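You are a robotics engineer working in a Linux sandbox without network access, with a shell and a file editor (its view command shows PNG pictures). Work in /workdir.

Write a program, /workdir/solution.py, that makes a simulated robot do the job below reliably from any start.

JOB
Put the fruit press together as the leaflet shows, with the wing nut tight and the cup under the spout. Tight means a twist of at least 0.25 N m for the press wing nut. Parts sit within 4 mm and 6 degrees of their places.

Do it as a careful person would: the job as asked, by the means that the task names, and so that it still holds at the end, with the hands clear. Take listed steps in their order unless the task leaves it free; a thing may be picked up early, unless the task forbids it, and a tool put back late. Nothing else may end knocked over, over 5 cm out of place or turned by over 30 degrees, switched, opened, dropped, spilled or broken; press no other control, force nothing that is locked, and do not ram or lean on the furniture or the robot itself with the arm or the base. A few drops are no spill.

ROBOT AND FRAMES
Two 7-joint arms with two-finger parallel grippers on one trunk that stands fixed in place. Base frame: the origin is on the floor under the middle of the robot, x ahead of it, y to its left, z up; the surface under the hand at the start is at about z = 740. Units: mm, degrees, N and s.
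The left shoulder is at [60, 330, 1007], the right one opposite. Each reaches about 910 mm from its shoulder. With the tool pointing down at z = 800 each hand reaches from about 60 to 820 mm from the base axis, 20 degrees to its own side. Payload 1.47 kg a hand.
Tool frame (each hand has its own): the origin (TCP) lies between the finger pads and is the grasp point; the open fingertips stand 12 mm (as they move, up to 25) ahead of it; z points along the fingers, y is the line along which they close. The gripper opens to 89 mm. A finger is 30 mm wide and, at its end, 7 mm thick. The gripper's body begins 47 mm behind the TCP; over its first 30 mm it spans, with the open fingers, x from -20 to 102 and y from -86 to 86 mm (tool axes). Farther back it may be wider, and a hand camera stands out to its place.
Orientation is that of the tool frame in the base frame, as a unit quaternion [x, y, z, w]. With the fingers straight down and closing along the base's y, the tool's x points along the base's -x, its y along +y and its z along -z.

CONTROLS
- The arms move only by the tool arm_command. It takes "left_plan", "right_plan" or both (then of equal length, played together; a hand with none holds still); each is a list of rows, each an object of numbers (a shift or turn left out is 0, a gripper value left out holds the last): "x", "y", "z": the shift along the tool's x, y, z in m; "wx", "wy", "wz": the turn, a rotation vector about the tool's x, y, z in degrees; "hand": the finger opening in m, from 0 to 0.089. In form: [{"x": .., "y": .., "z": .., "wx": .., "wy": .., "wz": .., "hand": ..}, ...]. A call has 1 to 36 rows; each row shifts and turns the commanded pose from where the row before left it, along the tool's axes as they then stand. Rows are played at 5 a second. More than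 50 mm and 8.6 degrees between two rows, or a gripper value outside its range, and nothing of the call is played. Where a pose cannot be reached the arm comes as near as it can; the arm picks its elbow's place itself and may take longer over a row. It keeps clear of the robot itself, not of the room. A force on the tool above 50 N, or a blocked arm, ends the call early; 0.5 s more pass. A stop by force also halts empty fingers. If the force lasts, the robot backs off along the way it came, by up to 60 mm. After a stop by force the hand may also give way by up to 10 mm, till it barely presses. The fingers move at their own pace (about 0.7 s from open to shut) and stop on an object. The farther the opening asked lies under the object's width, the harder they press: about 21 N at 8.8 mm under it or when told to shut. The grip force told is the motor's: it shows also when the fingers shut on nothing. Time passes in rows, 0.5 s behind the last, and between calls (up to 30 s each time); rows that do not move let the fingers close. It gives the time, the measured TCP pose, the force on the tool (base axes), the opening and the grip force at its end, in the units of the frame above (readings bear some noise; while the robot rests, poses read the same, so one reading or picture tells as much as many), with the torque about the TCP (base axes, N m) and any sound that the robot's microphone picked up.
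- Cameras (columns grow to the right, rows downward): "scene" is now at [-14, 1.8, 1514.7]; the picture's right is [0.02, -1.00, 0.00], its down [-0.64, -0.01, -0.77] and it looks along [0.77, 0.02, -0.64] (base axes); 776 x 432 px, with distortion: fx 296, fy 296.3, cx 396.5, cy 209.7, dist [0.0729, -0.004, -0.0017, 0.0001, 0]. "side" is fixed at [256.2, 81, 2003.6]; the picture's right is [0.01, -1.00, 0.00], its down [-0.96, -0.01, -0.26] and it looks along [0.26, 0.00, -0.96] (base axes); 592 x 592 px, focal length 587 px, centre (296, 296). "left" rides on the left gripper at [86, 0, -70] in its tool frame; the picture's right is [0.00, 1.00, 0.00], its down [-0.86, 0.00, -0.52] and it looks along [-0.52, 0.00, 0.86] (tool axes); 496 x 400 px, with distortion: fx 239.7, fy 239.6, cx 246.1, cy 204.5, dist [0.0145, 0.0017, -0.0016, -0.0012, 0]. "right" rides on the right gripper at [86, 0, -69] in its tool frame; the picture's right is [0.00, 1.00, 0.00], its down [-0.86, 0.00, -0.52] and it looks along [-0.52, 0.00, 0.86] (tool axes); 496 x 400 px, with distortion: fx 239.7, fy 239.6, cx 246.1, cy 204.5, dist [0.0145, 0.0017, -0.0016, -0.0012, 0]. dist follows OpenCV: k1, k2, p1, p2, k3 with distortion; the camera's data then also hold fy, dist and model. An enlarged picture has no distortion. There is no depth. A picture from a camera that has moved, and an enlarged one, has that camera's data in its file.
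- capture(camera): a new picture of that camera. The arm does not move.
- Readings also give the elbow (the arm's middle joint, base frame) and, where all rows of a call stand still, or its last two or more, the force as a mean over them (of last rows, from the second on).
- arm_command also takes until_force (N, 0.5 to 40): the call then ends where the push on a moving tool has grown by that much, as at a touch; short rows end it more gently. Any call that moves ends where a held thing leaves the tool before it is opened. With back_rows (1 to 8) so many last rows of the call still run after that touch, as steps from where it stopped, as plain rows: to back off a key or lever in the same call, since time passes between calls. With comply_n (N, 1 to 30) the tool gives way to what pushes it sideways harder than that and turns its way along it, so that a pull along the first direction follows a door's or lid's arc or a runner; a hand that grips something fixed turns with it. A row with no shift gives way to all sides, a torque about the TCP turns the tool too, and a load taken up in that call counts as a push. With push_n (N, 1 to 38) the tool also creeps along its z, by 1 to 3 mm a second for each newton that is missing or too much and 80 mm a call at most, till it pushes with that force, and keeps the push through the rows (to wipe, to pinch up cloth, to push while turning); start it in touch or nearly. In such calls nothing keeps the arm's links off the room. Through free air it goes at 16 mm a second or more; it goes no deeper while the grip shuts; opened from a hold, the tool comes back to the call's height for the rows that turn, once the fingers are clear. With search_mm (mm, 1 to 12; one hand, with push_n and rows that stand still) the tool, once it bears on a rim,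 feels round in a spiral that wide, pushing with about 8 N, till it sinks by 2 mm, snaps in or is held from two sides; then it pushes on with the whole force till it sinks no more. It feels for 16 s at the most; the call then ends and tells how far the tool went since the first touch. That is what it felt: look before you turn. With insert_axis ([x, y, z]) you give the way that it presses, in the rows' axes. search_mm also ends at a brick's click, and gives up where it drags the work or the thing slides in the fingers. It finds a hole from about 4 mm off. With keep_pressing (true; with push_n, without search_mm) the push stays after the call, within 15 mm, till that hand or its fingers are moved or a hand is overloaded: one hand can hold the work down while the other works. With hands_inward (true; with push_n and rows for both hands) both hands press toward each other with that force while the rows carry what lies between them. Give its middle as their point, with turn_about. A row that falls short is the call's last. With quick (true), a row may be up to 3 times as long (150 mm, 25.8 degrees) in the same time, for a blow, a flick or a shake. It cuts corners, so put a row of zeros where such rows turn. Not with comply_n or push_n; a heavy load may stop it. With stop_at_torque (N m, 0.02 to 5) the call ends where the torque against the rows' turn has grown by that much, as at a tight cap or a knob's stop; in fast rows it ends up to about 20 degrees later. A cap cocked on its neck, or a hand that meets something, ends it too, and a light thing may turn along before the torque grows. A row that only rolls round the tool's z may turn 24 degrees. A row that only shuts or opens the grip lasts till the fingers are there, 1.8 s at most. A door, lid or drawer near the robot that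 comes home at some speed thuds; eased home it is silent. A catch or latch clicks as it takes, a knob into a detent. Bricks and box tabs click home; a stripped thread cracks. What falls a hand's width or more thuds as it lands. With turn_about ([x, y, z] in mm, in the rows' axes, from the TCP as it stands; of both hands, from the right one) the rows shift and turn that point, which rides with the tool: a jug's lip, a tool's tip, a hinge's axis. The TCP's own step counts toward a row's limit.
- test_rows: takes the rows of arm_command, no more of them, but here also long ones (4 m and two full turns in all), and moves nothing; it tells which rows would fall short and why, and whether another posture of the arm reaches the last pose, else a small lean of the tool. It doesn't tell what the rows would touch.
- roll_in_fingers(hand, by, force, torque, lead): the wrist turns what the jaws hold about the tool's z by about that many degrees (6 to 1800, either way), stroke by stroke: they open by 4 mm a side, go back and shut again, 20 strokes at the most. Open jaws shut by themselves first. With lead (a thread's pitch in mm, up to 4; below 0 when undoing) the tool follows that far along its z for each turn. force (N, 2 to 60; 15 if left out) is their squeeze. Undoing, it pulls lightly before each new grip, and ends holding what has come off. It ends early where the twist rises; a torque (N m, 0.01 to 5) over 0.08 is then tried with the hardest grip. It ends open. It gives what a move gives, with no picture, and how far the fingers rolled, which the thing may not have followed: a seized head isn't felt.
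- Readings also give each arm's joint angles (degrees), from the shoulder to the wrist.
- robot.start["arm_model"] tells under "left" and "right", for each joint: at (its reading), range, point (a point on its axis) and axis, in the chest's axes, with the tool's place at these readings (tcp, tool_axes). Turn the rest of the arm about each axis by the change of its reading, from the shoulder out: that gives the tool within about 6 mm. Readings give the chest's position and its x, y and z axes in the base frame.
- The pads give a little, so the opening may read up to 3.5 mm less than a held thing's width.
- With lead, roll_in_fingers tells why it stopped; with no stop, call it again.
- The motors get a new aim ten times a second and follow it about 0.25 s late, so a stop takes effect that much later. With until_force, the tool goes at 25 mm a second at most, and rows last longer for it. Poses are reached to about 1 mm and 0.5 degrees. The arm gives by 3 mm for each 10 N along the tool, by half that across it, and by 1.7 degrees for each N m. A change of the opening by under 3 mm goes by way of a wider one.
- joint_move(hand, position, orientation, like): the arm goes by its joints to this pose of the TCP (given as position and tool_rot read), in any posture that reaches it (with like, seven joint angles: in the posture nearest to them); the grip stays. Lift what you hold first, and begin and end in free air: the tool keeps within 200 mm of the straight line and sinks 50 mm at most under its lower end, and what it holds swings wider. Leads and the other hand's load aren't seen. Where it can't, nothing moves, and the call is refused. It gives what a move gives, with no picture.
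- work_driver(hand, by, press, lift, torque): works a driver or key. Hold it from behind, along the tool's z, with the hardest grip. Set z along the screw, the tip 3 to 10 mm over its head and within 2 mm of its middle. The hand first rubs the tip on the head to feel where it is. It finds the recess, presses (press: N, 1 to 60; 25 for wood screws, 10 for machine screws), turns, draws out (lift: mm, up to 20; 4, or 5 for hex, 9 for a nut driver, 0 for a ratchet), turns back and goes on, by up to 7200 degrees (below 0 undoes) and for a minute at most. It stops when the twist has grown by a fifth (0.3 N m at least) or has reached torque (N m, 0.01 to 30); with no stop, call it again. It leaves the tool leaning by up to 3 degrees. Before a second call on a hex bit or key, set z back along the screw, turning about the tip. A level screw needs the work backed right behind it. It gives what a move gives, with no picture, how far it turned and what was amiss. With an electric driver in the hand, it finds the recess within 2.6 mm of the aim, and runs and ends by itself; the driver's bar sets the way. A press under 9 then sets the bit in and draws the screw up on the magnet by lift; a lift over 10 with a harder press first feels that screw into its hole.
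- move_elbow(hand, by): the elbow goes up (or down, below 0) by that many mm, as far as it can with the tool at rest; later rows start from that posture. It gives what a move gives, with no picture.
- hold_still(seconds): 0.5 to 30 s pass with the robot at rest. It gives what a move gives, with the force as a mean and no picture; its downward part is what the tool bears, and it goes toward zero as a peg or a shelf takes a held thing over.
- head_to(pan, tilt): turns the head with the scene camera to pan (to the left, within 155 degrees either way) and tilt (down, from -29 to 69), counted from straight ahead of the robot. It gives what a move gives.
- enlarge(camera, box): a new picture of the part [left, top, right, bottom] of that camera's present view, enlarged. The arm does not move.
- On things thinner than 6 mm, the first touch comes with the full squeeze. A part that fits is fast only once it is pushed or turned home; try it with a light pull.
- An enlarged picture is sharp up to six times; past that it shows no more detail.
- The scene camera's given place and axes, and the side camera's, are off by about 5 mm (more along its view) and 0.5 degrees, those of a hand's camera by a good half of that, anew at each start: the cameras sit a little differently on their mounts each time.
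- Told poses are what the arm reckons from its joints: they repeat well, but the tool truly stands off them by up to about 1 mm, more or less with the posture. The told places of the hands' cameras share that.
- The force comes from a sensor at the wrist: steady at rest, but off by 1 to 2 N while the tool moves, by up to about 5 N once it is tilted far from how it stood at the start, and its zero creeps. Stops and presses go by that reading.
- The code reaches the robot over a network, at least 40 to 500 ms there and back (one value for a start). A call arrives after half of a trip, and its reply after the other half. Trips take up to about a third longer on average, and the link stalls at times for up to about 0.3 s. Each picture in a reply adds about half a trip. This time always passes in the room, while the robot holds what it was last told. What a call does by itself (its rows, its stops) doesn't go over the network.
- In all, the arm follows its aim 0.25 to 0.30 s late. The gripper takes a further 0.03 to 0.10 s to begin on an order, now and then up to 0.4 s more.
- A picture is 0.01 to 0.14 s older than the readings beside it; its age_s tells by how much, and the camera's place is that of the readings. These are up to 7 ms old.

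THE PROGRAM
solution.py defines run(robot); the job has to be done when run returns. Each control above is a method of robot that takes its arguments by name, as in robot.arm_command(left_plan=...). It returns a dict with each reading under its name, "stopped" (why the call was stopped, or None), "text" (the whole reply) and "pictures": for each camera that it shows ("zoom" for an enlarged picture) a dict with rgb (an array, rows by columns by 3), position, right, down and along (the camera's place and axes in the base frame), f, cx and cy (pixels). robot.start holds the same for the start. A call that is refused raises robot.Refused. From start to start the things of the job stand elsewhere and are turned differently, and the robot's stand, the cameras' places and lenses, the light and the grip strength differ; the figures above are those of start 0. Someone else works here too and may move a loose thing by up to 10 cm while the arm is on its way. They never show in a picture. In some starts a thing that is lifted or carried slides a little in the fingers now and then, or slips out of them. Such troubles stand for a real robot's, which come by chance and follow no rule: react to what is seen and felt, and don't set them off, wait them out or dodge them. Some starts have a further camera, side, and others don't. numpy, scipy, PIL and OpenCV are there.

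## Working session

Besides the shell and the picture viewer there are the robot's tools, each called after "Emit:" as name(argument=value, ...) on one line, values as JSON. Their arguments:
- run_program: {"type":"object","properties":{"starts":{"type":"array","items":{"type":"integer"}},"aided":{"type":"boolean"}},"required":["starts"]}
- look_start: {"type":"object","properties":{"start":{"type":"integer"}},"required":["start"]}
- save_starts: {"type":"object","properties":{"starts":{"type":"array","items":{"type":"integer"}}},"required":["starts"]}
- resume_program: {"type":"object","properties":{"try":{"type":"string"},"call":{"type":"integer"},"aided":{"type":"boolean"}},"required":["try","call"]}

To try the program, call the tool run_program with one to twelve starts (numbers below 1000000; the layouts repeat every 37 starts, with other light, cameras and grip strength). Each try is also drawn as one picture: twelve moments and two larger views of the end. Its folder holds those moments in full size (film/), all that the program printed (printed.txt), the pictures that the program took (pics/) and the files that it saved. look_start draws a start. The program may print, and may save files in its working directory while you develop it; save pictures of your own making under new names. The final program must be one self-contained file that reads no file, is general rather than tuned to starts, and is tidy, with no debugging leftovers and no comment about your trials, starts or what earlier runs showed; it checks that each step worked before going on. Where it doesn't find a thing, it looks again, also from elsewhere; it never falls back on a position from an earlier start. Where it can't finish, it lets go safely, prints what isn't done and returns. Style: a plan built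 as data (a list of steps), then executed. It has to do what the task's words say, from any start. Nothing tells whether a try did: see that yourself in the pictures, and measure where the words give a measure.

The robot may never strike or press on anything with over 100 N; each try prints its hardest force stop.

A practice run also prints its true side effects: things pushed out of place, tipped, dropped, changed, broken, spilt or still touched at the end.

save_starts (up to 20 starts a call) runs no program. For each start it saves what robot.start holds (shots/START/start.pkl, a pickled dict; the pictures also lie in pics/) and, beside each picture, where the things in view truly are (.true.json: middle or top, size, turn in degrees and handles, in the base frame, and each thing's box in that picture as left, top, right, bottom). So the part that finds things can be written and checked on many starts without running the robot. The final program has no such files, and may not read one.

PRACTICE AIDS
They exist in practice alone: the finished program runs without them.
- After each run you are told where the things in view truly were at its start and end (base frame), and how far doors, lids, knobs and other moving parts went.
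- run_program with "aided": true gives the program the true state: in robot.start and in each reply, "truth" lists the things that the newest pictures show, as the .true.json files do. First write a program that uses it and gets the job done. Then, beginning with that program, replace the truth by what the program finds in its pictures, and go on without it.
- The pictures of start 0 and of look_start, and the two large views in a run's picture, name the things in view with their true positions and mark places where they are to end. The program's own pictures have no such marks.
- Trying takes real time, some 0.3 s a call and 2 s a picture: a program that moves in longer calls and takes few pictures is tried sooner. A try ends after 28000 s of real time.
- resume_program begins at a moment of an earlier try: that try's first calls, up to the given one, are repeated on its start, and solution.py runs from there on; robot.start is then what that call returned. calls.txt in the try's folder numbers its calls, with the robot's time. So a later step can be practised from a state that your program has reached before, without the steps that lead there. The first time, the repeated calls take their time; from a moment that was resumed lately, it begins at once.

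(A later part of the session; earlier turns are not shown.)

```bash
cd /workdir && cat src/e_bench.py
```

```text
# ---------------------------------------------------------------------------- finding things

@dataclass(eq=False)
class Part:
    """A loose part. A slat in the rack has a slot: its place in the rack's own frame. A stray is
    a part that is not standing where it should."""
    kind: str
    placing: np.ndarray = None
    slot: tuple = None
    stray: bool = False


SLOTS = [(x, y, 6.0) for y in (-66, 0, 66) for x in (-90, -30, 30, 90)]
PRESS_SOLIDS = ("board", "tray", "stack", "basket")


def around(place, radius, z):
    return circle(radius, z)[::3, :3] + at(place, 0)


def fit_press(views, rough):
    """The press's placing, the share of its edges found, and the mount of the views' camera."""
    for view in views:
        view.remount(np.zeros(6))
    rays = [(view, unit(at(tray, POCKET_TOP - 6) - view.eye))
            for view in views for tray in spot([view], SHAPES["tray"], rough, 40)[:1]]

    def misses(values):
        gaps = [np.cross(at(values, POCKET_TOP - 6) - view.eye - view.axes @ values[2:], ray) for view, ray in rays]
        return np.concatenate([*gaps, values[2:] / 4, (values[:2] - rough[:2]) / 20])

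    values = least_squares(misses, np.r_[rough[:2], 0, 0, 0]).x
    fits = []
    for spans in ((4, 2.5), (6, 4, 2.5), (9, 6, 4, 2.5)):
        guess, mount = placing_of(values, yaw=rough[3]), np.r_[values[2:], 0, 0, 0]
        guess, _, mount = fit(views, tray_outline, guess, (6, 6, 0, 4, 0, 0), spans, mount)
        fits.append(fit(views, ring_outline, guess, (4, 4, 0, 2, 0, 0), (3, 2, 1, 0.7), mount))
    return max(fits, key=lambda found: found[1])


class Bench:
    """Knows where the press and the loose parts are, and looks for them."""
    TABLE_HALF = np.array([330.0, 590.0])

    def __init__(self, robot):
        self.link, self.room = Link(robot), Room(wall=-520.0)
        self.arms = left, right = [Arm(self.link, self.room, side) for side in ("left", "right")]
        left.other, right.other = right, left
        self.room.things.update(
            robot=[Prism(arm.shoulder, 1000, 85) for arm in self.arms], stack=[], basket=[],
            unseen=[Prism((700, 0), SPINDLE_TOP, half=(450, 1200))])
        self.press = self.head_mount = self.rack = None
        self.wanted = {"plate": 1, "spacer": 3, "hoop": 1, "washer": 1, "nut": 1, "cup": 1}
        self.parts = [Part("slat", slot=slot) for slot in SLOTS]
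        self.on_table = []

    def loose(self, kind):
        return [part for part in self.parts if part.kind == kind and not part.stray]

    def strays(self):
        return [part for part in self.parts if part.stray]

    def put(self, part, placing):
        """Notes where a loose part stands."""
        part.placing = placing
        if part not in self.parts:
            self.parts.append(part)
        self.room.things[part] = [SHAPES[part.kind].solid(placing)]
        if not part.stray:
            self.on_table.append(placing[:2])

    def forget(self, part):
        self.parts.remove(part)
        self.room.things.pop(part, None)

    def lose(self, part):
        """Notes that a part is no longer at its placing, but likely near it."""
        if part in self.parts:
            self.forget(part)
        self.parts.append(Part(part.kind, part.placing, stray=True))

    def in_rack(self, slot):
        return self.rack + np.r_[turn_of(self.rack) @ slot, 0, 0, 0]

    def put_rack(self, placing):
        if self.rack is not None:
            placing[3] = self.rack[3] + wrap(placing[3] - self.rack[3], 180)
        self.rack = placing
        self.room.things["rack"] = [SHAPES["rack"].solid(placing)]
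        for slat in self.parts:
            if slat.slot is not None:
                self.put(slat, self.in_rack(slat.slot))

    def on_press(self, points):
        solids = [solid for name in PRESS_SOLIDS for solid in self.room.things[name]]
        return any(solid.distance(points).min() < 0 for solid in solids)

    def free_places(self, shape):
        """Placings on the table, between the things seen on it, with room for the shape."""
        low, high = np.min(self.on_table, axis=0), np.max(self.on_table, axis=0)
        places = np.array([(x, y, TABLE + 5) for x in np.arange(low[0], high[0], 40)
                           for y in np.arange(low[1], high[1], 40)])
        gaps = self.room.clearance(places[:, None], np.array([shape.radius]), ("table",))
        return [placing_of(place) for place in places[gaps > 20]]

    def use(self, arm):
        arm.other.park()
        if abs(arm.reading("joint angles")[2]) > 80:
            arm.park()
        return arm

    def by_distance(self, place):
        return sorted(self.arms, key=lambda arm: length(arm.shoulder[:2] - place[:2]))

    # ---- the press

    def overview(self, pan):
        for arm in self.arms:
            arm.park()
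        self.link.call("head_to", pan=float(pan), tilt=55.0)
        return View(self.link.picture("scene"), self.head_mount)

    def set_press(self, placing):
        self.press = placing
        self.room.wall = min(placing[1] - 780, -520.0)
        self.room.things["spindle"] = [Prism(placing, SPINDLE_TOP, 7)]
        self.room.things["tray"] = [
            Prism(placing, POCKET_TOP, 100),
            Prism(placing[:3] + 115 * heading(placing[3]), POCKET_TOP - 8, half=(16, 13), yaw=placing[3])]
        self.room.things["board"] = [
            Prism(placing[:3] + 37.5 * heading(placing[3]), BOARD_TOP, half=(143, 105), yaw=placing[3])]

    def find_press(self):
        for pan in (0, 40, -40):
            view = self.overview(pan)
            for tray in spot([view], SHAPES["tray"], (600, 0), (400, 700)):
                close = View(self.link.picture("scene", view.box_round(around(tray, 220, BOARD_TOP))))
                for board in spot([close], SHAPES["board"], tray, 12):
                    for arm in self.arms:
                        arm.press = None
                    return self.set_press(placing_of(tray, yaw=board[3]))
        raise Trouble("the press is not in sight")

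    def calibrate(self, arm):
        """Measures the press, and how the hand's camera is mounted, from three sides."""
        points = np.vstack([around(self.press, 100, POCKET_TOP), at(self.press, SPINDLE_TOP)])
        outward = bearing(self.press[:3] - arm.shoulder)
        views = []
        for turn, aside, z in ((-115, 0, 1020), (0, 85, 1070), (115, 0, 1020)):
            shift = aside * heading(outward + 90 * np.sign(wrap(self.press[3] - outward)))
            self.use(arm).travel(arm.vantage(points, z, outward + turn, shift))
            views.append(arm.look(around(self.press, 115, POCKET_TOP)))
        placing, share, mount = fit_press(views, self.press)
        if share < 0.5:
            raise Trouble(f"the {arm.side} camera cannot make out the press")
        arm.press, arm.mount = placing, mount

    def measure_press(self):
        near, far = self.by_distance(self.press)
        if near.press is None:
            self.calibrate(near)
            self.set_press(near.press)
        if far.press is None and length(far.shoulder[:2] - self.press[:2]) < 830:
            self.calibrate(far)

    def follow_press(self):
        """Makes up for a small shift of the press, which stands loose on the table."""
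        arm = self.use(self.by_distance(self.press)[0])
        points = around(self.press, 105, POCKET_TOP)
        arm.travel(arm.vantage(points, 1040, bearing(self.press[:3] - arm.shoulder)))
        placing, share = best_fit(arm.look(points), tray_outline, arm.press, (3, 3, 0, 2, 0, 0), (3, 2, 1),
                                  (-6, 0, 6))
        shift = placing - arm.press
        if share > 0.25 and length(shift) > 1.5:
            for each in self.arms:
                each.press = None if each.press is None else each.press + shift
            self.set_press(arm.press)

    # ---- the loose things

    def survey(self):
        """Finds the leaflet, the rack and the parts on the table anew."""
        whole = self.overview(bearing(self.press[:3]))
        if self.head_mount is None:
            for tray in spot([whole], SHAPES["tray"], self.press, 40)[:1]:
                self.head_mount = np.r_[(self.press - tray)[:3] @ whole.axes, 0, 0, 0]
                whole.remount(self.head_mount)
        for placing in spot([whole], SHAPES["leaflet"], self.press[:2] + (220, 0), (180, 350))[:1]:
            self.room.things["leaflet"] = [Leaflet(placing, placing[3])]
        views = []
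        for side in (1, -1):
            corners = [(x, side * y, 0) for x in (-270, 300) for y in (0, self.TABLE_HALF[1])]
            box = whole.box_round(self.press[:3] + corners)
            views.append(View(self.link.picture("scene", box), self.head_mount))
        for part in [part for kind in self.wanted for part in self.loose(kind) if part.placing[2] == TABLE]:
            self.forget(part)
        for placing in spot(views, SHAPES["rack"], self.press, self.TABLE_HALF):
            if self.room.things["board"][0].distance(placing[:3]) > 50:
                if self.rack is None or length((placing - self.rack)[:2]) > 20:
                    self.put_rack(placing)
                break
        if self.rack is None:
            raise Trouble("the rack is not in sight")
        self.gather(views)
        self.room.things.pop("unseen", None)
        for offset in itertools.product((160, -150), (0, 240, -240, 460, -460)):
            if self.missing():
                self.gather([self.peek(self.press[:2] + offset)])

    def peek(self, place):
        """A wide picture from above of what the head may not see."""
        arm = self.use(self.by_distance(place)[0])
        arm.travel(arm.vantage(around(place, 70, TABLE), 1010, bearing(at(place, 0) - arm.shoulder)), 89)
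        return arm.look()

    def missing(self):
        found = [part.kind for part in self.parts if part in self.room.things]
        return [kind for kind, count in self.wanted.items() if found.count(kind) < count]

    def gather(self, views):
        for kind in self.missing():
            for placing in spot(views, SHAPES[kind], self.press, self.TABLE_HALF):
                hidden = self.on_press(np.linspace(at(placing, TABLE + SHAPES[kind].height), views[0].eye, 80))
                free = all(length(placing[:2] - part.placing[:2]) > 35
                           for part in self.parts if part in self.room.things)
                if free and not hidden and kind in self.missing():
                    self.put(Part(kind), placing)
        for part in self.strays():
            if len(self.loose(part.kind)) == self.wanted.get(part.kind):
                self.forget(part)

    def look_round(self, points, enlarged):
        """Pictures of the points from three sides."""
        arm, views = self.by_distance(points.mean(0))[0], []
        outward = bearing(points.mean(0) - arm.shoulder)
        for turn in (-115, 0, 115):
            self.use(arm).travel(arm.vantage(points, max(1020, points[:, 2].max() + 70), outward + turn), 89)
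            views.append(arm.look(points if enlarged else None))
        return views

    def known(self, kind):
        """The placings of the parts of this kind that have been seen, the slats in the press included."""
        seen = [part.placing for part in self.parts if part.kind == kind and part in self.room.things]
        return seen + [solid.place for solid in self.room.things["basket"] if kind == "slat" and any(solid.half)]

    def pale_things(self):
        """Points round each of the slats and spacers whose places are known."""
        things = [SHAPES[kind].extent(placing) for kind in ("slat", "spacer") for placing in self.known(kind)]
        return things + [np.vstack([around(solid.place, solid.radius, z) for z in (TRAY_FLOOR + 40, solid.top)])
                         for solid in self.room.things["stack"]]

    def measure_stray(self, part, guess):
        """Takes a close look at where a stray may lie; tells whether it is there."""
        body, points = BODIES[part.kind], SHAPES[part.kind].extent(guess)
        placing, share = body.fit(self.look_round(points + 15 * unit(points - points.mean(0)), True), guess)
        ends = body.attitudes(placing)
        found = share > 0.6 and all(length((end - other)[:3]) > 6 for end in ends for other in self.known(part.kind))
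        if found:
            self.put(part, ends[0])
        return found

    def find_stray(self, part):
        """Looks for a stray where it was last, and round about; tells whether it is found."""
        if self.room.things.pop(part, None) and self.measure_stray(part, part.placing):
            return True
        for offset in (np.zeros(3), *(230 * heading(np.arange(0, 360, 60)))):
            place = part.placing[:3] + offset
            with contextlib.suppress(Trouble):
                views = self.look_round(around(place, 75, BOARD_TOP), False)
                search = Search(views, BODIES[part.kind], self.room, self.pale_things())
                if any(self.measure_stray(part, guess) for guess in search.placings(place)):
                    return True
        return False

    def locate_rack(self, arm):
        points = around(self.rack, 110, TABLE)
        self.use(arm).travel(arm.vantage(points, 1030, bearing(self.rack[:3] - arm.shoulder)))
        view = arm.look()
        for guess in spot([view], SHAPES["rack"], self.rack, 130):
            placing, share = best_fit(view, rack_outline, guess, (5, 5, 0, 3, 0, 0), (5, 3, 1.5), range(-16, 17, 8))
            if share > 0.2 and self.room.things["board"][0].distance(placing[:3]) > 50:
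                return self.put_rack(placing)
        raise Trouble("the rack is not where it was")

    def measure(self, arm, shape, placing, yaw):
        """The placing of a thing as seen from close by; None if it is not about where expected."""
        top = placing[2] + shape.height
        points = around(placing, shape.radius + 18, top - 5)
        self.use(arm).travel(arm.vantage(points, top + 60 + shape.radius, yaw))
        view = arm.look(points)
        for guess in spot([view], shape, placing, 16, placing[2], strictness=0.4):
            placing, share, _ = fit([view], shape.outline, guess, (3, 3, 0, 6 * (len(shape.yaws) > 1), 0, 0))
            if share > 0.45:
                return placing
        return None

    def locate(self, arm, part, yaw):
        """Measures a part, and follows it if it has been moved."""
        shape = SHAPES[part.kind]
        others = [other.placing for other in self.parts if other is not part]
        for turn in (0, 0, 90):
            placing = self.measure(arm, shape, part.placing, yaw + turn)
            if placing is not None:
                return self.put(part, placing)
            for guess in spot([arm.look()], shape, part.placing, 130, strictness=0.7):
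                if all(length(guess[:2] - other[:2]) > 35 for other in others):
                    self.put(part, guess)
                    break
        self.lose(part)
        raise Trouble(f"the {part.kind} is not where it was")

    def locate_mark(self, arm):
        """Measures the cup's place anew, since tightening the nut can turn the press."""
        mark = placing_of(self.press[:3] + CUP_DISTANCE * heading(self.press[3]), BOARD_TOP)
        for turn, shift in ((0, 0), (50, -25), (-50, 25)):
            guess = moved(mark, shift * heading(self.press[3] + 90))
            placing = self.measure(arm, SHAPES["mark"], guess, self.press[3] + turn)
            if placing is not None:
                return placing
        raise Trouble("the cup's ring is not in sight")

    @staticmethod
    def offset(arm, kind, placing):
        """How far a thing under the hand is from this placing; infinite if it is not seen."""
        found, share, _ = fit([arm.look()], SHAPES[kind].outline, placing, (2, 2, 0, 0, 0, 0), (3, 1.5))
        return (found - placing)[:3] if share > 0.3 else np.full(3, math.inf)

    @staticmethod
    def measure_slat(arm, placing):
        """The placing of the upright slat that is expected under the hand; None if there is none."""
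        view = arm.look(np.vstack([around(placing, 28, placing[2] + z) for z in (55, 115)]))
        placing, share = best_fit(view, slat_outline, placing, (2, 2, 0, 0.7, 0.3, 0.3), (2, 1, 0.6),
                                  np.linspace(-7.5, 7.5, 7))
        return placing if share > 0.6 else None
```

```bash
cd /workdir && cat src/f_job.py
```

```text
# ---------------------------------------------------------------------------- handling

NO_TILT = (0.0, 0.0, 0.0)


@dataclass
class Grip:
    """A hold on a part. The offset leads from the part's foot to the TCP: along the tool's
    heading, across it and up. The fingertips' lowest corner stands `low` over the foot. The skew
    leads from the part's heading to the tool's. The fingers come with `spare` more than the width
    and, if nothing stops them, go `plunge` deeper."""
    offset: np.ndarray
    lean: float
    width: float
    low: float
    skew: float = 0.0
    spare: float = 24.0
    plunge: float = 0.0

    @property
    def opening(self):
        return min(self.width + self.spare, 89)

    def pose(self, foot, yaw, tilt=NO_TILT):
        along, across, up = self.offset
        position = foot[:3] + along * heading(yaw) + across * heading(yaw + 90) + up * UP
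        return tipped(pose_of(position, yaw, self.lean), tilt, foot[:3])


# For each part: the width where it is gripped, the fingertips' height, the grip's places across.
HOLDS = {"plate": (50, 17, [0]), "spacer": (52, 4, [0]), "washer": (45, 2.5, [0]), "nut": (32.6, 3, [0]),
         "hoop": (27, 1.5, [70, -70]), "cup": (54, 27, [0]), "slat": (10, 99, [0])}
LEANS = (0, -12, -25, -38, 20, 32, 40)
PECKS = [(-2.5, 0), (2.5, 0), (0, -2), (0, 2), (-5, 0), (5, 0), (-2.5, 2), (2.5, -2), (-2.5, -2), (2.5, 2)]


def grips_for(kind):
    width, low, sides = HOLDS[kind]
    tip, grips = fingertip(width), []
    for lean, across in itertools.product(LEANS, sides):
        cos, sin, _ = heading(lean)
        along = tip * sin - np.clip(0.6 * lean, -12, 12) * cos
        if kind == "slat":
            spread = 16 * abs(sin) / cos - min(32 * cos, 16 * cos / max(abs(sin), 0.01))
            along = tip * sin - np.sign(lean) * (16 * cos + spread / 2)
        grips.append(Grip(np.array([along, across, low + tip * cos + 16 * abs(sin)]), lean, width, low))
    return grips


def side_grips(leans):
    """Holds on a lying slat's faces or edges, by a corner of the fingertips that reaches to its middle."""
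    grips = []
    for (width, skew), lean, sign, height in itertools.product(((10, 0), (29, 90)), leans, (1, -1), (104, 82, 60)):
        tip, (cos, sin, _) = fingertip(width), heading(lean)
        offset = np.array([sign * (tip * sin + 16 * cos + 1), 0, height + tip * cos - 16 * sin])
        grips.append(Grip(offset, sign * lean, width, height - 32 * sin, skew, spare=11, plunge=10))
    return grips


@dataclass
class Target:
    """Where a part's foot is to go, through which shifts it gets there, with which yaws of the
    tool, what the hand may come near, how the part is tilted, how far it is turned there, and
    how far the hand may lean."""
    foot: np.ndarray
    shifts: list
    yaws: Sequence = range(0, 360, 10)
    ignore: tuple = ()
    tilt: Sequence = NO_TILT
    turn: float = 0.0
    most_lean: float = 90.0

    def rate(self, arm, grip):
        """The merit and the yaw of the most comfortable way there; below 0 there is none."""
        if abs(grip.lean) > self.most_lean:
            return -1.0, 0.0
        stops = [(shift, 0.0) for shift in [0.0, *self.shifts]]
        stops += [(0.0, share * self.turn) for share in (0.5, 1) if self.turn]
        yaws = np.add(self.yaws, grip.skew)
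        poses = np.array([grip.pose(self.foot, yaw, self.tilt) for yaw in yaws])
        yaws += (arm.unwound(poses) - poses)[:, 3]
        ways = np.array([[grip.pose(self.foot[:3] + shift, yaw + turn, self.tilt) for shift, turn in stops]
                         for yaw in yaws])
        merit = arm.merit(ways, grip.opening, self.ignore)
        twist = np.abs(wrap(yaws + self.turn / 2 - bearing(self.foot[:3] - arm.shoulder)))
        best = np.argmax(np.where(merit > 0, merit + 10 - twist / 18, merit))
        return merit[best], yaws[best]


def place_of(part):
    """A part's own place, as a target for the hand."""
    foot, tilt = upright(part.placing)
    way_out = turn_of(part.placing) @ UP if length(tilt) < 35 else UP
    yaws = foot[3] + np.array([0, 180]) if part.kind in ("slat", "nut") else range(0, 360, 10)
    if part.kind == "slat":
        return Target(foot, [26 * way_out], yaws, (part,) if part.stray else (part, "spindle", "basket"), tilt)
    return Target(foot, [45 * way_out], yaws, (part,), tilt)


@dataclass
class Hold:
    arm: Arm
    part: Part
    grip: Grip
    worth: float = 0.0

    @property
    def kept(self):
        return -4.5 < self.arm.width - self.grip.width < 2.5


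class Hands:
    """Takes parts up, carries them and sets them down."""

    def __init__(self, bench):
        self.bench = bench
        self.hold = None
        self.blocked, self.tried = [], []

    def holds(self, parts, target):
        """All holds that serve both the place of one of the parts and the target."""
        for arm, grip in itertools.product(self.bench.arms, grips_for(parts[0].kind)):
            there = target.rate(arm, grip)[0]
            for part in parts if there > 0 else ():
                merit = min(there, place_of(part).rate(arm, grip)[0])
                if merit > 0:
                    reach = length(part.placing[:2] - arm.shoulder[:2])
                    yield Hold(arm, part, grip, merit - 0.7 * abs(grip.lean) - reach / 25 - 6 * arm.parked)

    def best_hold(self, parts, target):
        return max(self.holds(parts, target), key=lambda hold: hold.worth, default=None)

    def choose(self, kind, target, stands=()):
        """A hold on a part of this kind that can bring it to the target.

        If there is none, the part is first moved to a place from which there is one.
        """
        parts = self.bench.loose(kind)
        if not parts:
            raise Trouble(f"no {kind} is at hand")
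        return self.best_hold(parts, target) or self.relay(parts, target, stands)

    def fetch(self, kind, target, stands=()):
        hold = self.choose(kind, target, stands)
        self.take(hold)
        return hold.arm

    def stopovers(self, kind, near, stands=()):
        """Parts as they would stand at the places where one can be left, the nearest first."""
        groups = [[Part(kind, placing) for placing in self.bench.free_places(SHAPES[kind])]]
        if kind == "slat":
            groups = [[Part(kind, self.bench.in_rack(slot), slot) for slot in SLOTS],
                      [Part(kind, placing) for placing in stands], *groups]
        taken = self.blocked + [part.placing for part in self.bench.loose("slat")]
        return [part for group in groups for part in sorted(group, key=lambda p: length(p.placing[:2] - near[:2]))
                if all(length((part.placing - other)[:2]) > 20 for other in taken)][:40]

    def relay(self, parts, target, stands):
        kind = parts[0].kind
        for stopover in self.stopovers(kind, (parts[0].placing[:2] + target.foot[:2]) / 2 - (100, 0), stands):
            first = self.best_hold(parts, place_of(stopover))
            second = first and self.best_hold([stopover], target)
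            if second:
                self.take(first)
                self.set_down(stopover)
                return second
        raise Trouble(f"no hand can bring the {kind} to the press")

    def berth(self, hold, stopovers, least_merit=10.0):
        """The first of the stopovers that this hold can bring its part to, if there is any."""
        return next((each for each in stopovers if place_of(each).rate(hold.arm, hold.grip)[0] > least_merit), None)

    def put_back(self):
        """Leaves the held part at a safe place near to where it came from."""
        part = self.hold.part
        beds = self.beds(part) if self.hold.grip.plunge else ()
        stopover = self.berth(self.hold, itertools.chain(self.stopovers(part.kind, part.placing), beds), 2)
        if stopover is None:
            raise Trouble(f"there is no room to leave the {part.kind}")
        self.set_down(stopover)

    def stray_holds(self, part, grips, best_lean):
        """The holds that can take a stray up by either end; the best first, but those tried before last."""
        holds = []
        for placing, arm, grip in itertools.product(BODIES[part.kind].attitudes(part.placing), self.bench.arms, grips):
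            end = replace(part, placing=levelled(placing) if grip.plunge else placing)
            closing = turn_of(end.placing) @ heading(grip.skew + 90)
            merit = place_of(end).rate(arm, grip)[0]
            if merit > 0 and not (grip.plunge and abs(closing[2]) > 0.1):
                cost = abs(abs(grip.lean) - best_lean) / 4 + length(placing[:2] - arm.shoulder[:2]) / 40
                cost += 30 * self.tried.count((arm, grip.lean, grip.low))
                holds.append(Hold(arm, end, grip, min(merit, 14) - cost))
        return sorted(holds, key=lambda hold: -hold.worth)

    def beds(self, slat):
        """The slat as it would lie in the open, where a hand can stand it up; the nearest first."""
        places = self.bench.free_places(replace(SHAPES["slat"], radius=75))
        attitude = (14.5, 90, 0) if abs(turn_of(slat.placing)[2, 0]) > 0.7 else (5, 0, 90)
        for place in sorted(places, key=lambda place: length((place - slat.placing)[:2]))[:20]:
            for yaw in range(0, 180, 30):
                placing = np.r_[place[:2], TABLE + attitude[0], yaw, attitude[1] - 0.01, attitude[2]]
                bed = Part("slat", moved(placing, -57.5 * turn_of(placing) @ UP), stray=True)
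                if self.way_up(bed, side_grips((40, 52)), 40, least_worth=-4):
                    yield from (replace(bed, placing=end) for end in BODIES["slat"].attitudes(bed.placing))

    def way_up(self, part, grips, best_lean, least_worth=-math.inf):
        """A hold on a stray and the stopover at which that can stand it up, if there are any."""
        for hold in self.stray_holds(part, grips, best_lean):
            stopover = hold.worth > least_worth and self.berth(hold, self.stopovers(part.kind, part.placing))
            if stopover:
                return hold, stopover
        return None

    def way_out(self, slat):
        """A hold from above on a lying slat and the bed that it can bring it to, if there are any."""
        for hold in self.stray_holds(slat, side_grips((40, 52, 64, 77, 90)), 90)[:6]:
            bed = self.berth(hold, self.beds(hold.part))
            if bed:
                return hold, bed
        return None

    def rescue(self, part):
        """Stands a stray up at a free place, or brings it into the open; tells whether a hand got at it."""
        solids = self.bench.room.things.pop(part)
        way = self.way_up(part, grips_for(part.kind), 0)
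        if not way and part.kind == "slat" and length(upright(part.placing)[1]) > 30:
            way = self.way_up(part, side_grips((28, 40, 52, 62)), 40) or self.way_out(part)
        self.bench.room.things[part] = solids
        if way:
            hold, stopover = way
            part.placing, hold.part = hold.part.placing, part
            self.tried.append((hold.arm, hold.grip.lean, hold.grip.low))
            if stopover.slot:
                self.bench.locate_rack(hold.arm)
                stopover.placing = self.bench.in_rack(stopover.slot)
            self.take(hold)
            self.set_down(stopover)
            self.tried.clear()
        return bool(way)

    def set_down(self, stopover):
        self.blocked.append(stopover.placing)
        seat, grip, slat = self.bring(place_of(stopover)), self.hold.grip, stopover.kind == "slat"
        self.insert(seat, 3, 12 if slat else 30)
        self.blocked.pop()
        self.bench.put(stopover, moved(stopover.placing, at(self.hold.arm.aim - seat, 0)))
        self.release(9 if slat else 20, SHAPES[stopover.kind].height - grip.low + 12)

    def approach(self, hold):
        """Takes the open hand to just over the part; gives the pose in which to grip it."""
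        arm, part, grip = self.bench.use(hold.arm), hold.part, hold.grip
        if part.kind != "slat" and not part.stray:
            self.bench.locate(arm, part, place_of(part).rate(arm, grip)[1])
        source = place_of(part)
        merit, yaw = source.rate(arm, grip)
        if merit <= 0:
            raise Trouble(f"the {part.kind} has moved out of the hand's reach")
        goal, way_out = grip.pose(source.foot, yaw, source.tilt), unit(source.shifts[-1])
        hand = goal[:3] + hand_points(grip.width) @ axes_of(goal).T
        rise = (SHAPES[part.kind].extent(part.placing) @ way_out).max() - (hand @ way_out).min() + 9
        arm.travel(moved(goal, rise * way_out), grip.opening)
        if part.stray:
            return goal
        if part.kind == "slat":
            yaw += self.sight_slat(arm, part)
        elif length(self.bench.offset(arm, part.kind, part.placing)) > 3:
            raise Trouble(f"the {part.kind} has been moved")
        return grip.pose(part.placing, yaw)

    def take(self, hold):
        goal = self.approach(hold)
        arm, part, grip, source = hold.arm, hold.part, hold.grip, place_of(hold.part)
        gate, opening = arm.aim.copy(), arm.opening
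        if arm.feel(moved(goal, -grip.plunge * UP), 4):
            if (arm.pose - goal)[:3] @ unit(source.shifts[-1]) > (-2 if grip.plunge else 3):
                arm.move(gate)
                if part.kind == "slat" and not part.stray:
                    self.bench.lose(part)
                raise Trouble(f"the fingers met something on their way to the {part.kind}")
            arm.move(moved(arm.pose, (1.2 if grip.plunge else 3) * UP))
        arm.grip(0)
        if not hold.kept:
            self.bench.lose(part)
            arm.grip(opening)
            arm.move(gate)
            raise Trouble(f"the fingers missed the {part.kind}")
        pose = tipped(arm.pose, -source.tilt, source.foot[:3])
        offset = pose[:3] - source.foot[:3]
        hold.grip = replace(grip, offset=np.array([offset @ heading(pose[3]), grip.offset[1], offset[2]]), lean=pose[4])
        arm.load = (SHAPES[part.kind].extent(part.placing) - arm.pose[:3]) @ axes_of(arm.pose)
        self.hold = hold
        self.bench.forget(part)
        arm.move(moved(goal, length(source.shifts[-1]) * UP))
        self.check_hold()

    def sight_slat(self, arm, slat):
        """Corrects a slat's placing by a look from just above; gives the change of its yaw."""
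        expected, placing = slat.placing, self.bench.measure_slat(arm, slat.placing)
        if placing is None:
            self.bench.locate_rack(arm)
            if length((slat.placing - expected)[:2]) < 5:
                self.bench.lose(slat)
            raise Trouble("the slat is not where it was")
        if slat.slot is not None:
            self.bench.put_rack(moved(self.bench.rack, at(placing - self.bench.in_rack(slat.slot), 0)))
        slat.placing = np.r_[placing[:3] + turn_of(placing) @ (105 * UP) - 105 * UP, placing[3], 0, 0]
        return placing[3] - expected[3]

    def check_hold(self):
        if not self.hold.kept:
            raise Trouble(f"the {self.hold.part.kind} slipped out of the fingers")

    def bring(self, target):
        """Carries the held part to the target's last shift; gives the pose at the target."""
        arm, grip = self.hold.arm, self.hold.grip
        seat = grip.pose(target.foot, target.rate(arm, grip)[1], target.tilt)
        arm.travel(moved(seat, target.shifts[-1]))
        self.check_hold()
        return seat

    def lower(self, seat, force, step=5.0):
        """Lowers the held part till it rests on something; gives its height over the seat."""
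        arm, before = self.hold.arm, math.inf
        while True:
            arm.feel(np.r_[seat[:2], seat[2] - 4.5, arm.aim[3:]], force, step)
            self.check_hold()
            height = arm.pose[2] - seat[2]
            if height < 2 or height > before - 2:
                return height
            before = height

    def insert(self, seat, force, slack):
        """Lowers the held part to its seat, and tries round for the way in if it lands on a rim."""
        arm, kind, start = self.hold.arm, self.hold.part.kind, self.hold.arm.aim.copy()
        height = self.lower(seat, force)
        for along, across in PECKS if kind == "slat" else ():
            if height >= slack:
                place = seat[:3] + along * heading(seat[3]) + across * heading(seat[3] + 90)
                above = np.r_[arm.aim[:2], seat[2] + height + 3, arm.aim[3:]]
                arm.move(above, np.r_[place[:2], above[2:]])
                height = self.lower(np.r_[place, seat[3:]], force)
        if height >= slack and kind != "slat":
            arm.search(force, 7)
            height = self.lower(np.r_[arm.aim[:2], seat[2:]], force)
        if not -3.5 < height < slack:
            arm.move(np.r_[arm.aim[:2], start[2:]], step=10)
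            raise Trouble(f"the {kind} does not find its seat")

    def release(self, spare, rise):
        arm, grip = self.hold.arm, self.hold.grip
        arm.grip(grip.width + spare)
        arm.load, self.hold = NO_LOAD, None
        arm.move(moved(arm.aim, rise * UP))

    def empty(self):
        """Leaves the hands empty: what they still hold is put back, what they have lost is noted."""
        if self.hold is None:
            return
        self.hold.arm.grip(0)
        if self.hold.kept:
            return self.put_back()
        self.bench.lose(Part(self.hold.part.kind, self.hold.arm.pose))
        self.release(9, 30 * (self.hold.arm.aim[2] < 1000))


class Fork:
    """The open fingers on both sides of the nut's hub, where they can drive its wings round."""
    OPENING, HEIGHT, LIFT = 46.0, 993.0, 42.0
    PLAY = 46.0

    def __init__(self, arm, press):
        self.arm, self.middle = arm, at(press, self.HEIGHT)
        self.last = bearing(self.middle - arm.shoulder) - 90
        self.placed = False
        for slant in (0, 3, 6, 9, 12):
            self.tilt = slant * heading(self.last)
            if arm.ease(self.pose(self.last, self.LIFT)[None])[0] > 6:
                break

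    def pose(self, yaw, lift=0.0):
        middle = self.middle + lift * UP
        return tipped(pose_of(middle, yaw), self.tilt, middle)

    def roll(self, start, end, step, lift=0.0):
        return [self.pose(yaw, lift) for yaw in (start, *sweep(start, end, step), end)]

    def straddle(self, wings):
        """Comes down between the wings, as far back as the wrist allows; tells whether it got there."""
        arm = self.arm
        first = self.last + 60 + (wings - self.PLAY / 2 - self.last - 60) % 180
        if self.placed:
            arm.arrive(arm.play(self.roll(arm.aim[3], first, 23, self.LIFT)))
        else:
            arm.travel(self.pose(first, self.LIFT), self.OPENING)
        self.placed = not arm.feel(self.pose(first), 6, step=10)
        if not self.placed:
            arm.move(self.pose(first, self.LIFT))
        return self.placed

    def drive(self, free, torque):
        """Makes one stroke, quickly while the nut runs free; tells whether it resists with this torque."""
        arm, idle = self.arm, self.arm.twist
        brake = np.clip(arm.aim[3] - self.PLAY / 2 - free, self.last, arm.aim[3])
        seated = arm.play(self.roll(arm.aim[3], brake, 16) + self.roll(brake, self.last, 3), stop_at_torque=0.3)
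        while seated and arm.twist - idle < torque and arm.aim[3] > self.last - 55:
            arm.play(self.roll(arm.aim[3], arm.aim[3] - 4, 2))
        return arm.twist - idle >= torque

    def back_off(self):
        """Turns back till the fingers stand clear of the wings."""
        self.arm.play(self.roll(self.arm.aim[3], self.arm.aim[3] + 12, 6))

    def leave(self):
        yaw = self.arm.aim[3] + 12
        self.arm.move(self.pose(yaw), self.pose(yaw, self.LIFT))
```

```bash
cd /workdir && cat src/g_steps.py; ls src; cat dev/mk.sh dev/e.py dev/inj.py dev/st.py dev/r.sh dev/f.sh
```

```text
# ---------------------------------------------------------------------------- the steps

class Job:
    """The steps of the job. Each may be called again after trouble, and then does what is left."""
    FIRST_TURN = 130.0
    FREE_RUN = 2100.0
    TIGHT = 0.55

    def __init__(self, robot):
        self.bench = Bench(robot)
        self.room, self.hands = self.bench.room, Hands(self.bench)
        self.stack_top = TRAY_FLOOR
        self.empty_pockets = list(range(12))
        self.wings = self.mark = self.cup_offset = None
        self.nut_turned = 0.0

    def press_for(self, arm):
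        """The press as this arm has measured it."""
        return self.bench.press if arm.press is None else arm.press

    def recover(self, attempt):
        """Empties the hands and retrieves strays. After repeated trouble, it looks round anew."""
        self.hands.empty()
        if self.bench.rack is None or not (self.bench.strays() or attempt > 1):
            return
        if self.stack_top == TRAY_FLOOR and not self.bench.strays():
            self.bench.find_press()
        self.bench.measure_press()
        if self.stack_top > TRAY_FLOOR:
            self.bench.follow_press()
        for part in [part for part in self.bench.strays() if self.bench.find_stray(part)]:
            self.retrieve(part)
        if attempt > 1 or self.bench.missing():
            self.bench.survey()

    def retrieve(self, part):
        """Leaves a stray that has fallen into its own place there, and makes any other usable."""
        foot, tilt = upright(part.placing)
        pockets = [index for index in self.empty_pockets if length((foot - self.pocket(self.bench.press, index))[:3]) < 5]
        on_stack = length(foot[:3] - at(self.bench.press, self.stack_top)) < 7
        if part.kind == "slat" and pockets and length(tilt) < 6:
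            self.bench.forget(part)
            self.note_slat(pockets[0])
        elif part.kind in ("plate", "spacer", "washer") and on_stack:
            self.bench.forget(part)
            self.note_threaded(part.kind)
        elif part.kind != "slat" and length(tilt) < 3.5:
            self.bench.forget(part)
            self.bench.put(Part(part.kind), foot)
        elif self.hands.rescue(part) and self.bench.parts[-1].stray and self.bench.find_stray(self.bench.parts[-1]):
            self.hands.rescue(self.bench.parts[-1])

    def look_around(self):
        if self.bench.rack is None:
            self.bench.find_press()
        self.bench.measure_press()
        self.bench.survey()
        if self.bench.missing():
            raise Trouble(f"not in sight: {', '.join(self.bench.missing())}")

    def thread(self, kind, left):
        """Puts a plate, spacer or washer over the spindle, so that so many of its kind are left."""
        def target(press):
            return Target(at(press, self.stack_top), [(SPINDLE_TOP + 14 - self.stack_top) * UP],
                          ignore=("tray", "stack"))

        if self.bench.wanted[kind] > left:
            arm = self.hands.fetch(kind, target(self.bench.press))
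            self.hands.insert(self.hands.bring(target(self.press_for(arm))), 8, 20)
            self.note_threaded(kind)
            self.hands.release(20, SPINDLE_TOP + 30 - self.stack_top)

    def note_threaded(self, kind):
        self.stack_top += SHAPES[kind].height
        self.bench.wanted[kind] -= 1
        self.room.things["stack"] = [Prism(self.bench.press, self.stack_top, 26)]

    # ---- the slats

    @staticmethod
    def pocket(press, index):
        """The placing of a slat in this pocket, counted anticlockwise from the spout."""
        out = press[3] + 30 * index
        return placing_of(press[:3] + POCKET_RADIUS * heading(out), TRAY_FLOOR, out + 90)

    def pocket_target(self, press, index, slant, gate=(0, 0, 0)):
        """The way into a pocket, from a gate: outward, along and up from just over its mouth."""
        placing, above = self.pocket(press, index), (POCKET_TOP + 14 - TRAY_FLOOR) * UP
        along = heading(placing[3])
        shift = gate[0] * heading(placing[3] - 90) + gate[1] * along + gate[2] * UP
        return Target(placing[:3], [above, above + shift], placing[3] + np.array([0, 180]),
                      ("spindle", "stack", "basket"), -slant * along)

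    def slant_for(self, index):
        """How far a slat has to lean inward for a hand to reach this pocket."""
        for slant in (0.0, 2.0, 4.0):
            target = self.pocket_target(self.bench.press, index, slant)
            holds = itertools.product(self.bench.arms, grips_for("slat"))
            if any(target.rate(arm, grip)[0] > 2 for arm, grip in holds):
                return slant
        return 6.0

    def next_pocket(self):
        """Of the present half of the ring, the first pocket that the fewest slats can reach."""
        def choice(index):
            target = self.pocket_target(self.bench.press, index, self.slant_for(index))
            return len({hold.part for hold in self.hands.holds(self.bench.loose("slat"), target)})

        return min((index for index in self.empty_pockets if index // 6 == self.empty_pockets[0] // 6), key=choice)

    def stand_slat(self, left):
        """Stands a slat in a pocket, so that so many pockets are left empty."""
        if len(self.empty_pockets) <= left:
            return
        if not self.bench.loose("slat"):
            raise Trouble("no slat is at hand")
        if len(self.empty_pockets) == 12:
            self.bench.locate_rack(self.bench.by_distance(self.bench.rack)[0])
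        index = self.next_pocket()
        slant = self.slant_for(index)
        stands = [self.pocket(self.bench.press, other) for other in self.empty_pockets if other != index]
        arm = self.hands.fetch("slat", self.pocket_target(self.bench.press, index, slant), stands)
        press, grip = self.press_for(arm), self.hands.hold.grip
        for gate in ((0, 0, 100), (10, 34, 0), (10, -34, 0), (38, 0, 0), (0, 0, 0)):
            target = self.pocket_target(press, index, slant, gate)
            merit, yaw = target.rate(arm, grip)
            if merit > 0 and arm.clearance(grip.pose(target.foot + target.shifts[-1], yaw, target.tilt)[None])[0] > 9:
                break
        seat = self.hands.bring(target)
        if arm.feel(moved(seat, target.shifts[0]), 4):
            arm.move(moved(seat, target.shifts[-1]))
            raise Trouble("the slat meets something on its way to the pocket")
        self.hands.insert(seat, 6, 14)
        self.hands.release(9, 28)
        if self.bench.measure_slat(arm, self.pocket(press, index)) is None:
            self.bench.lose(Part("slat", self.pocket(press, index)))
            raise Trouble("the slat does not stand in its pocket")
        self.note_slat(index)

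    def note_slat(self, index):
        self.empty_pockets.remove(index)
        self.room.things["basket"].append(SHAPES["slat"].solid(self.pocket(self.bench.press, index)))

    def fit_hoop(self):
        def target(press):
            return Target(at(press, HOOP_FOOT), [(SPINDLE_TOP + 16 - HOOP_FOOT) * UP],
                          ignore=("spindle", "stack", "basket"), most_lean=5)

        if self.bench.wanted["hoop"]:
            arm = self.hands.fetch("hoop", target(self.bench.press))
            self.hands.insert(self.hands.bring(target(self.press_for(arm))), 10, 9)
            self.bench.wanted["hoop"] = 0
            self.room.things["basket"] = [SHAPES["hoop"].solid(placing_of(self.bench.press, HOOP_FOOT))]
            self.hands.release(9, 60)

    # ---- the wing nut

    def start_nut(self):
        """Sets the nut on the spindle and turns it till it holds against a pull."""
        def target(press):
            return Target(at(press, NUT_START), [18 * UP], ignore=("spindle", "stack"), turn=-self.FIRST_TURN)

        if not self.bench.wanted["nut"]:
            return
        arm = self.hands.fetch("nut", target(self.bench.press))
        press, grip = self.press_for(arm), self.hands.hold.grip
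        seat = self.hands.bring(target(press))
        for searched in (False, True):
            arm.feel(moved(seat, -4 * UP), 4, step=2.5)
            if searched:
                arm.search(6, 6)
            self.hands.check_hold()
            foot = at(press[:2] + (arm.aim - seat)[:2], arm.pose[2] - grip.offset[2] - 1.5)
            poses = [grip.pose(foot - turn * PITCH / 360 * UP, seat[3] - turn)
                     for turn in np.linspace(0, self.FIRST_TURN, 18)]
            jammed = arm.play(poses, stop_at_torque=0.3)
            if not jammed and arm.feel(moved(arm.aim, 7 * UP), 5, step=2):
                self.wings, self.nut_turned = arm.aim[3], self.FIRST_TURN
                self.bench.wanted["nut"] = 0
                self.room.things["nut"] = [SHAPES["nut"].solid(placing_of(press, NUT_START))]
                return self.hands.release(14, Fork.LIFT)
            arm.play([moved(pose, 3 * UP) for pose in poses[::-1] if pose[3] >= arm.aim[3]] + [moved(seat, 8 * UP)])
        arm.move(moved(seat, 18 * UP))
        raise Trouble("the nut does not take on the thread")

    def tighten_nut(self):
        """Drives the nut down, half a turn a stroke, and turns it tight."""
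        arm = self.bench.use(self.bench.by_distance(self.bench.press)[0])
        fork, tight = Fork(arm, self.press_for(arm)), False
        for _ in range(20):
            if not fork.straddle(self.wings):
                self.wings += 90
                continue
            wings = arm.aim[3] + fork.PLAY / 2
            tight = fork.drive(self.FREE_RUN - self.nut_turned, self.TIGHT)
            self.wings = arm.aim[3] + fork.PLAY
            self.nut_turned += wings - self.wings
            fork.back_off()
            if tight:
                break
        fork.leave()
        if not tight:
            raise Trouble("the nut does not get tight")
        if self.nut_turned < (NUT_START - NUT_SEAT - 3) / PITCH * 360:
            raise Trouble("the nut jams before it is down")

    # ---- the cup

    def set_cup(self):
        """Sets the cup on the board before the spout and slides it under."""
        out = heading(self.bench.press[3])

        def target(foot):
            return Target(at(foot, BOARD_TOP), [24 * out, 24 * out + 30 * UP], ignore=("board",))

        if self.bench.wanted["cup"]:
            expected = target(self.bench.press[:3] + CUP_DISTANCE * out)
            hold = self.hands.choose("cup", expected)
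            self.mark = self.bench.locate_mark(hold.arm)
            self.hands.take(hold)
            self.slide_cup(hold.arm, target(self.mark))
        if length(self.cup_offset) > 3.5:
            raise Trouble("the cup is not on its ring")

    def slide_cup(self, arm, target):
        seat = self.hands.bring(target)
        self.hands.lower(moved(seat, target.shifts[0]), 2, step=2.5)
        seat[2] = arm.pose[2] + 1.2
        arm.move(moved(seat, target.shifts[0]))
        if arm.feel(seat, 4):
            self.hands.check_hold()
            arm.move(moved(seat, target.shifts[0]), moved(seat, target.shifts[1]))
            raise Trouble("the cup does not go under the spout")
        arm.feel(moved(seat, -4 * UP), 2, step=1.5)
        self.bench.wanted["cup"] = 0
        self.room.things["cup"] = [SHAPES["cup"].solid(self.mark)]
        seat[2] = arm.pose[2]
        self.hands.release(26, 40)
        for _ in range(2):
            self.cup_offset = self.bench.offset(arm, "cup", self.mark)
            if not 2 < length(self.cup_offset) < 12:
                return
            arm.feel(moved(seat, self.cup_offset), 4)
            arm.grip(0)
            arm.feel(seat, 6)
            arm.grip(80)
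            arm.move(moved(seat, 40 * UP))
        self.cup_offset = self.bench.offset(arm, "cup", self.mark)

    def clear_hands(self):
        self.hands.empty()
        for arm in self.bench.arms:
            arm.park()


# ---------------------------------------------------------------------------- the plan

@dataclass
class Step:
    name: str
    action: Callable
    arguments: tuple = ()


PLAN = [
    Step("find the press and its parts", Job.look_around),
    Step("put the pressing plate on the spindle", Job.thread, ("plate", 0)),
    *(Step(f"put spacer {number} on the spindle", Job.thread, ("spacer", 3 - number)) for number in (1, 2, 3)),
    *(Step(f"stand slat {number} in its pocket", Job.stand_slat, (12 - number,)) for number in range(1, 13)),
    Step("fit the hoop over the slats", Job.fit_hoop),
    Step("put the washer on the spindle", Job.thread, ("washer", 0)),
    Step("start the wing nut", Job.start_nut),
    Step("tighten the wing nut", Job.tighten_nut),
    Step("slide the cup under the spout", Job.set_cup),
]
LAST_STEP = Step("take the hands away", Job.clear_hands)
ATTEMPTS = 7


def carry_out(job, step):
    for attempt in range(ATTEMPTS):
        try:
            if attempt:
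                job.recover(attempt)
            step.action(job, *step.arguments)
            return True
        except Trouble as trouble:
            print(f"{step.name}: {trouble}")
    return False


def run(robot):
    job = Job(robot)
    left = list(itertools.dropwhile(lambda step: carry_out(job, step), PLAN))
    if not carry_out(job, LAST_STEP):
        left.append(LAST_STEP)
    print("Not done: " + "; ".join(step.name for step in left) if left else "The press is put together.")
a_head.py
b_room.py
c_view.py
c_z_shapes.py
c_zz_strays.py
d_arm.py
e_bench.py
f_job.py
g_steps.py
#!/bin/bash
# dev/mk.sh runfile [statefile]
cd /workdir
cat src/[a-z]_*.py dev/log.py > solution.py
if [ -n "$2" ]; then python3 - "$2" >> solution.py <<'P'
import sys,base64,zlib,re
print('STATE = %r\nSTATE_N = %s'%(base64.b64encode(zlib.compress(open(sys.argv[1],'rb').read())),re.search(r'state_(\d+)',sys.argv[1]).group(1)))
P
else echo "STATE = None" >> solution.py; fi
cat $1 >> solution.py
python3 -m py_compile solution.py
_bring = Hands.bring
def bring(self, target):
    seat = _bring(self, target); arm = self.hold.arm
    pts = arm.pose[:3] + np.vstack([arm.load, arm.load + [10, 10, 0], arm.load - [10, 10, 0]]) @ axes_of(arm.pose).T
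    if INHAND:
        arm.look(pts); _pk.dump((arm.load, self.hold.grip.offset, self.hold.part.kind, arm.mount, arm.pose), open("h%03d.pkl" % Link.n, "wb"))
        mid = (arm.pose[:3] + arm.load @ axes_of(arm.pose).T); mid = (mid.max(0) + mid.min(0)) / 2
        near = sorted(LAST[0].get("truth") or [], key=lambda t: length(np.array(t["centre"]) - mid))[:1]
        for t in near: log("   INHAND", self.hold.part.kind, t["name"], ((t["centre"] - mid) @ turn_of(placing_of((0, 0), 0, arm.pose[3]))).round(1), "tilt", t["tilt"])
    return seat
Hands.bring = bring
INHAND = False
_leave = Fork.leave
def leave(self):
    _leave(self); self.arm.look(); log("   NUTPIC", self.middle, self.arm.mount)
Fork.leave = leave
_release = Hands.release
def release(self, spare, rise):
    h = self.hold; _release(self, spare, rise)
    if h.part.kind in ("hoop", "nut") or h.part.kind in ("plate", "washer") and rise > 50: h.arm.look(); log("   AFTER", h.part.kind, h.arm.press, h.arm.mount)
Hands.release = release
_print = print
def print(*a): _print(*a); log("PRINT", *a)
def run(robot):
    job = Job(robot) if STATE is None else load_state(robot)
    for k, step in enumerate(PLAN + [LAST_STEP]):
        if k < getattr(job, "done", 0): continue
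        log("==", step.name); t = _tm.time()
        try: ok = carry_out(job, step)
        except Exception as e: print("CRASH", step.name, repr(e)); log(_tb.format_exc()); return
        if not ok: print("GAVE UP", step.name); save_state(job); return
        job.done = k + 1; log("real %.0f" % (_tm.time() - t)); save_state(job)
    job.bench.link.picture("scene", View(job.bench.link.picture("scene"), job.bench.head_mount).box_round(np.vstack([around(job.bench.press, 180, z) for z in (740, 990)])))
# deliberate drops, handled by the program's own recovery
RNG = np.random.default_rng(); PLANNED = [False]; JOB = [None]; CHANCE = {"slat": 0.1}; OTHER = 0.45; RESCUING = [False]
_play = Arm.play
def play(self, poses, opening=None, **o):
    if not PLANNED[0] or JOB[0].hands.hold is None: return _play(self, poses, opening, **o)
    hold = JOB[0].hands.hold; PLANNED[0] = False
    poses = np.array(poses); k = int(RNG.integers(len(poses))); lead = max(0, k - 30)
    if lead: _play(self, poses[:lead]); poses = poses[lead:]; k -= lead
    part = poses[:k + 3]; rows = self.rows(part); rows[min(k + 1, len(rows) - 1)]["hand"] = min(hold.grip.width + 8, 89) / 1000
    self.link.call("arm_command", **{self.side + "_plan": rows}, **o); self.aim = self.pose
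    log("DROP", hold.part.kind, self.aim[:3].round())
    self.play([moved(self.aim, 25 * UP)])
    return "a held thing left the tool"
Arm.play = play
_bring0 = Hands.bring
def bring(self, target):
    PLANNED[0] = not RESCUING[0] and DROPS[0] == 0 and RNG.random() < CHANCE.get(self.hold.part.kind, OTHER); DROPS[0] += PLANNED[0]
    return _bring0(self, target)
Hands.bring = bring
DROPS = [0]
_carry_out = carry_out
def carry_out(job, step):
    JOB[0] = job; DROPS[0] = 0; return _carry_out(job, step)
_recover = Job.recover
def recover(self, attempt):
    RESCUING[0] = True
    try: _recover(self, attempt)
    finally: RESCUING[0] = False
Job.recover = recover
# exec: load_job(statefile) gives a Job offline
exec(open('/workdir/dev/lib.py').read())
class _U(pickle.Unpickler):
    def find_class(s,m,n): return globals()[n] if m=='sol' else super().find_class(m,n)
def load_job(f): return _U(open(f,'rb')).load()
#!/bin/bash
for d in "$@"; do echo $d; grep -E "DROP|STRAY|RESCUE|PRINT|TROUBLE|RESULT|CRASH" $d/log.txt | grep -v "held thing left" | sed -e 's/STRAY \(#[0-9]*\) \[[^]]*\] ->/S \1/' -e 's/Grip(offset=array([^)]*), //' -e 's/, spare.*)//' -e 's/np.float64(\([0-9]*\)[.0-9]*)/\1/' -e 's/| truth press slat/|/' -e 's/\([0-9]\)\.[0-9]\? /\1 /g' -e 's/share //' | /workdir/dev/f.sh 130; done
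#!/bin/bash
sed -e "s/{'camera': '\([a-z]*\)'.*/\1/" -e 's/  */ /g' -e 's/_outline//' -e "s/{'until_f': \([0-9]*\)}/u\1/" -e 's/; the commanded.*//' -e "s/{'stop_at': 0.3}/T/" -e 's/the torque grew by the amount asked/TQ/' | cut -c1-${1:-150}
```

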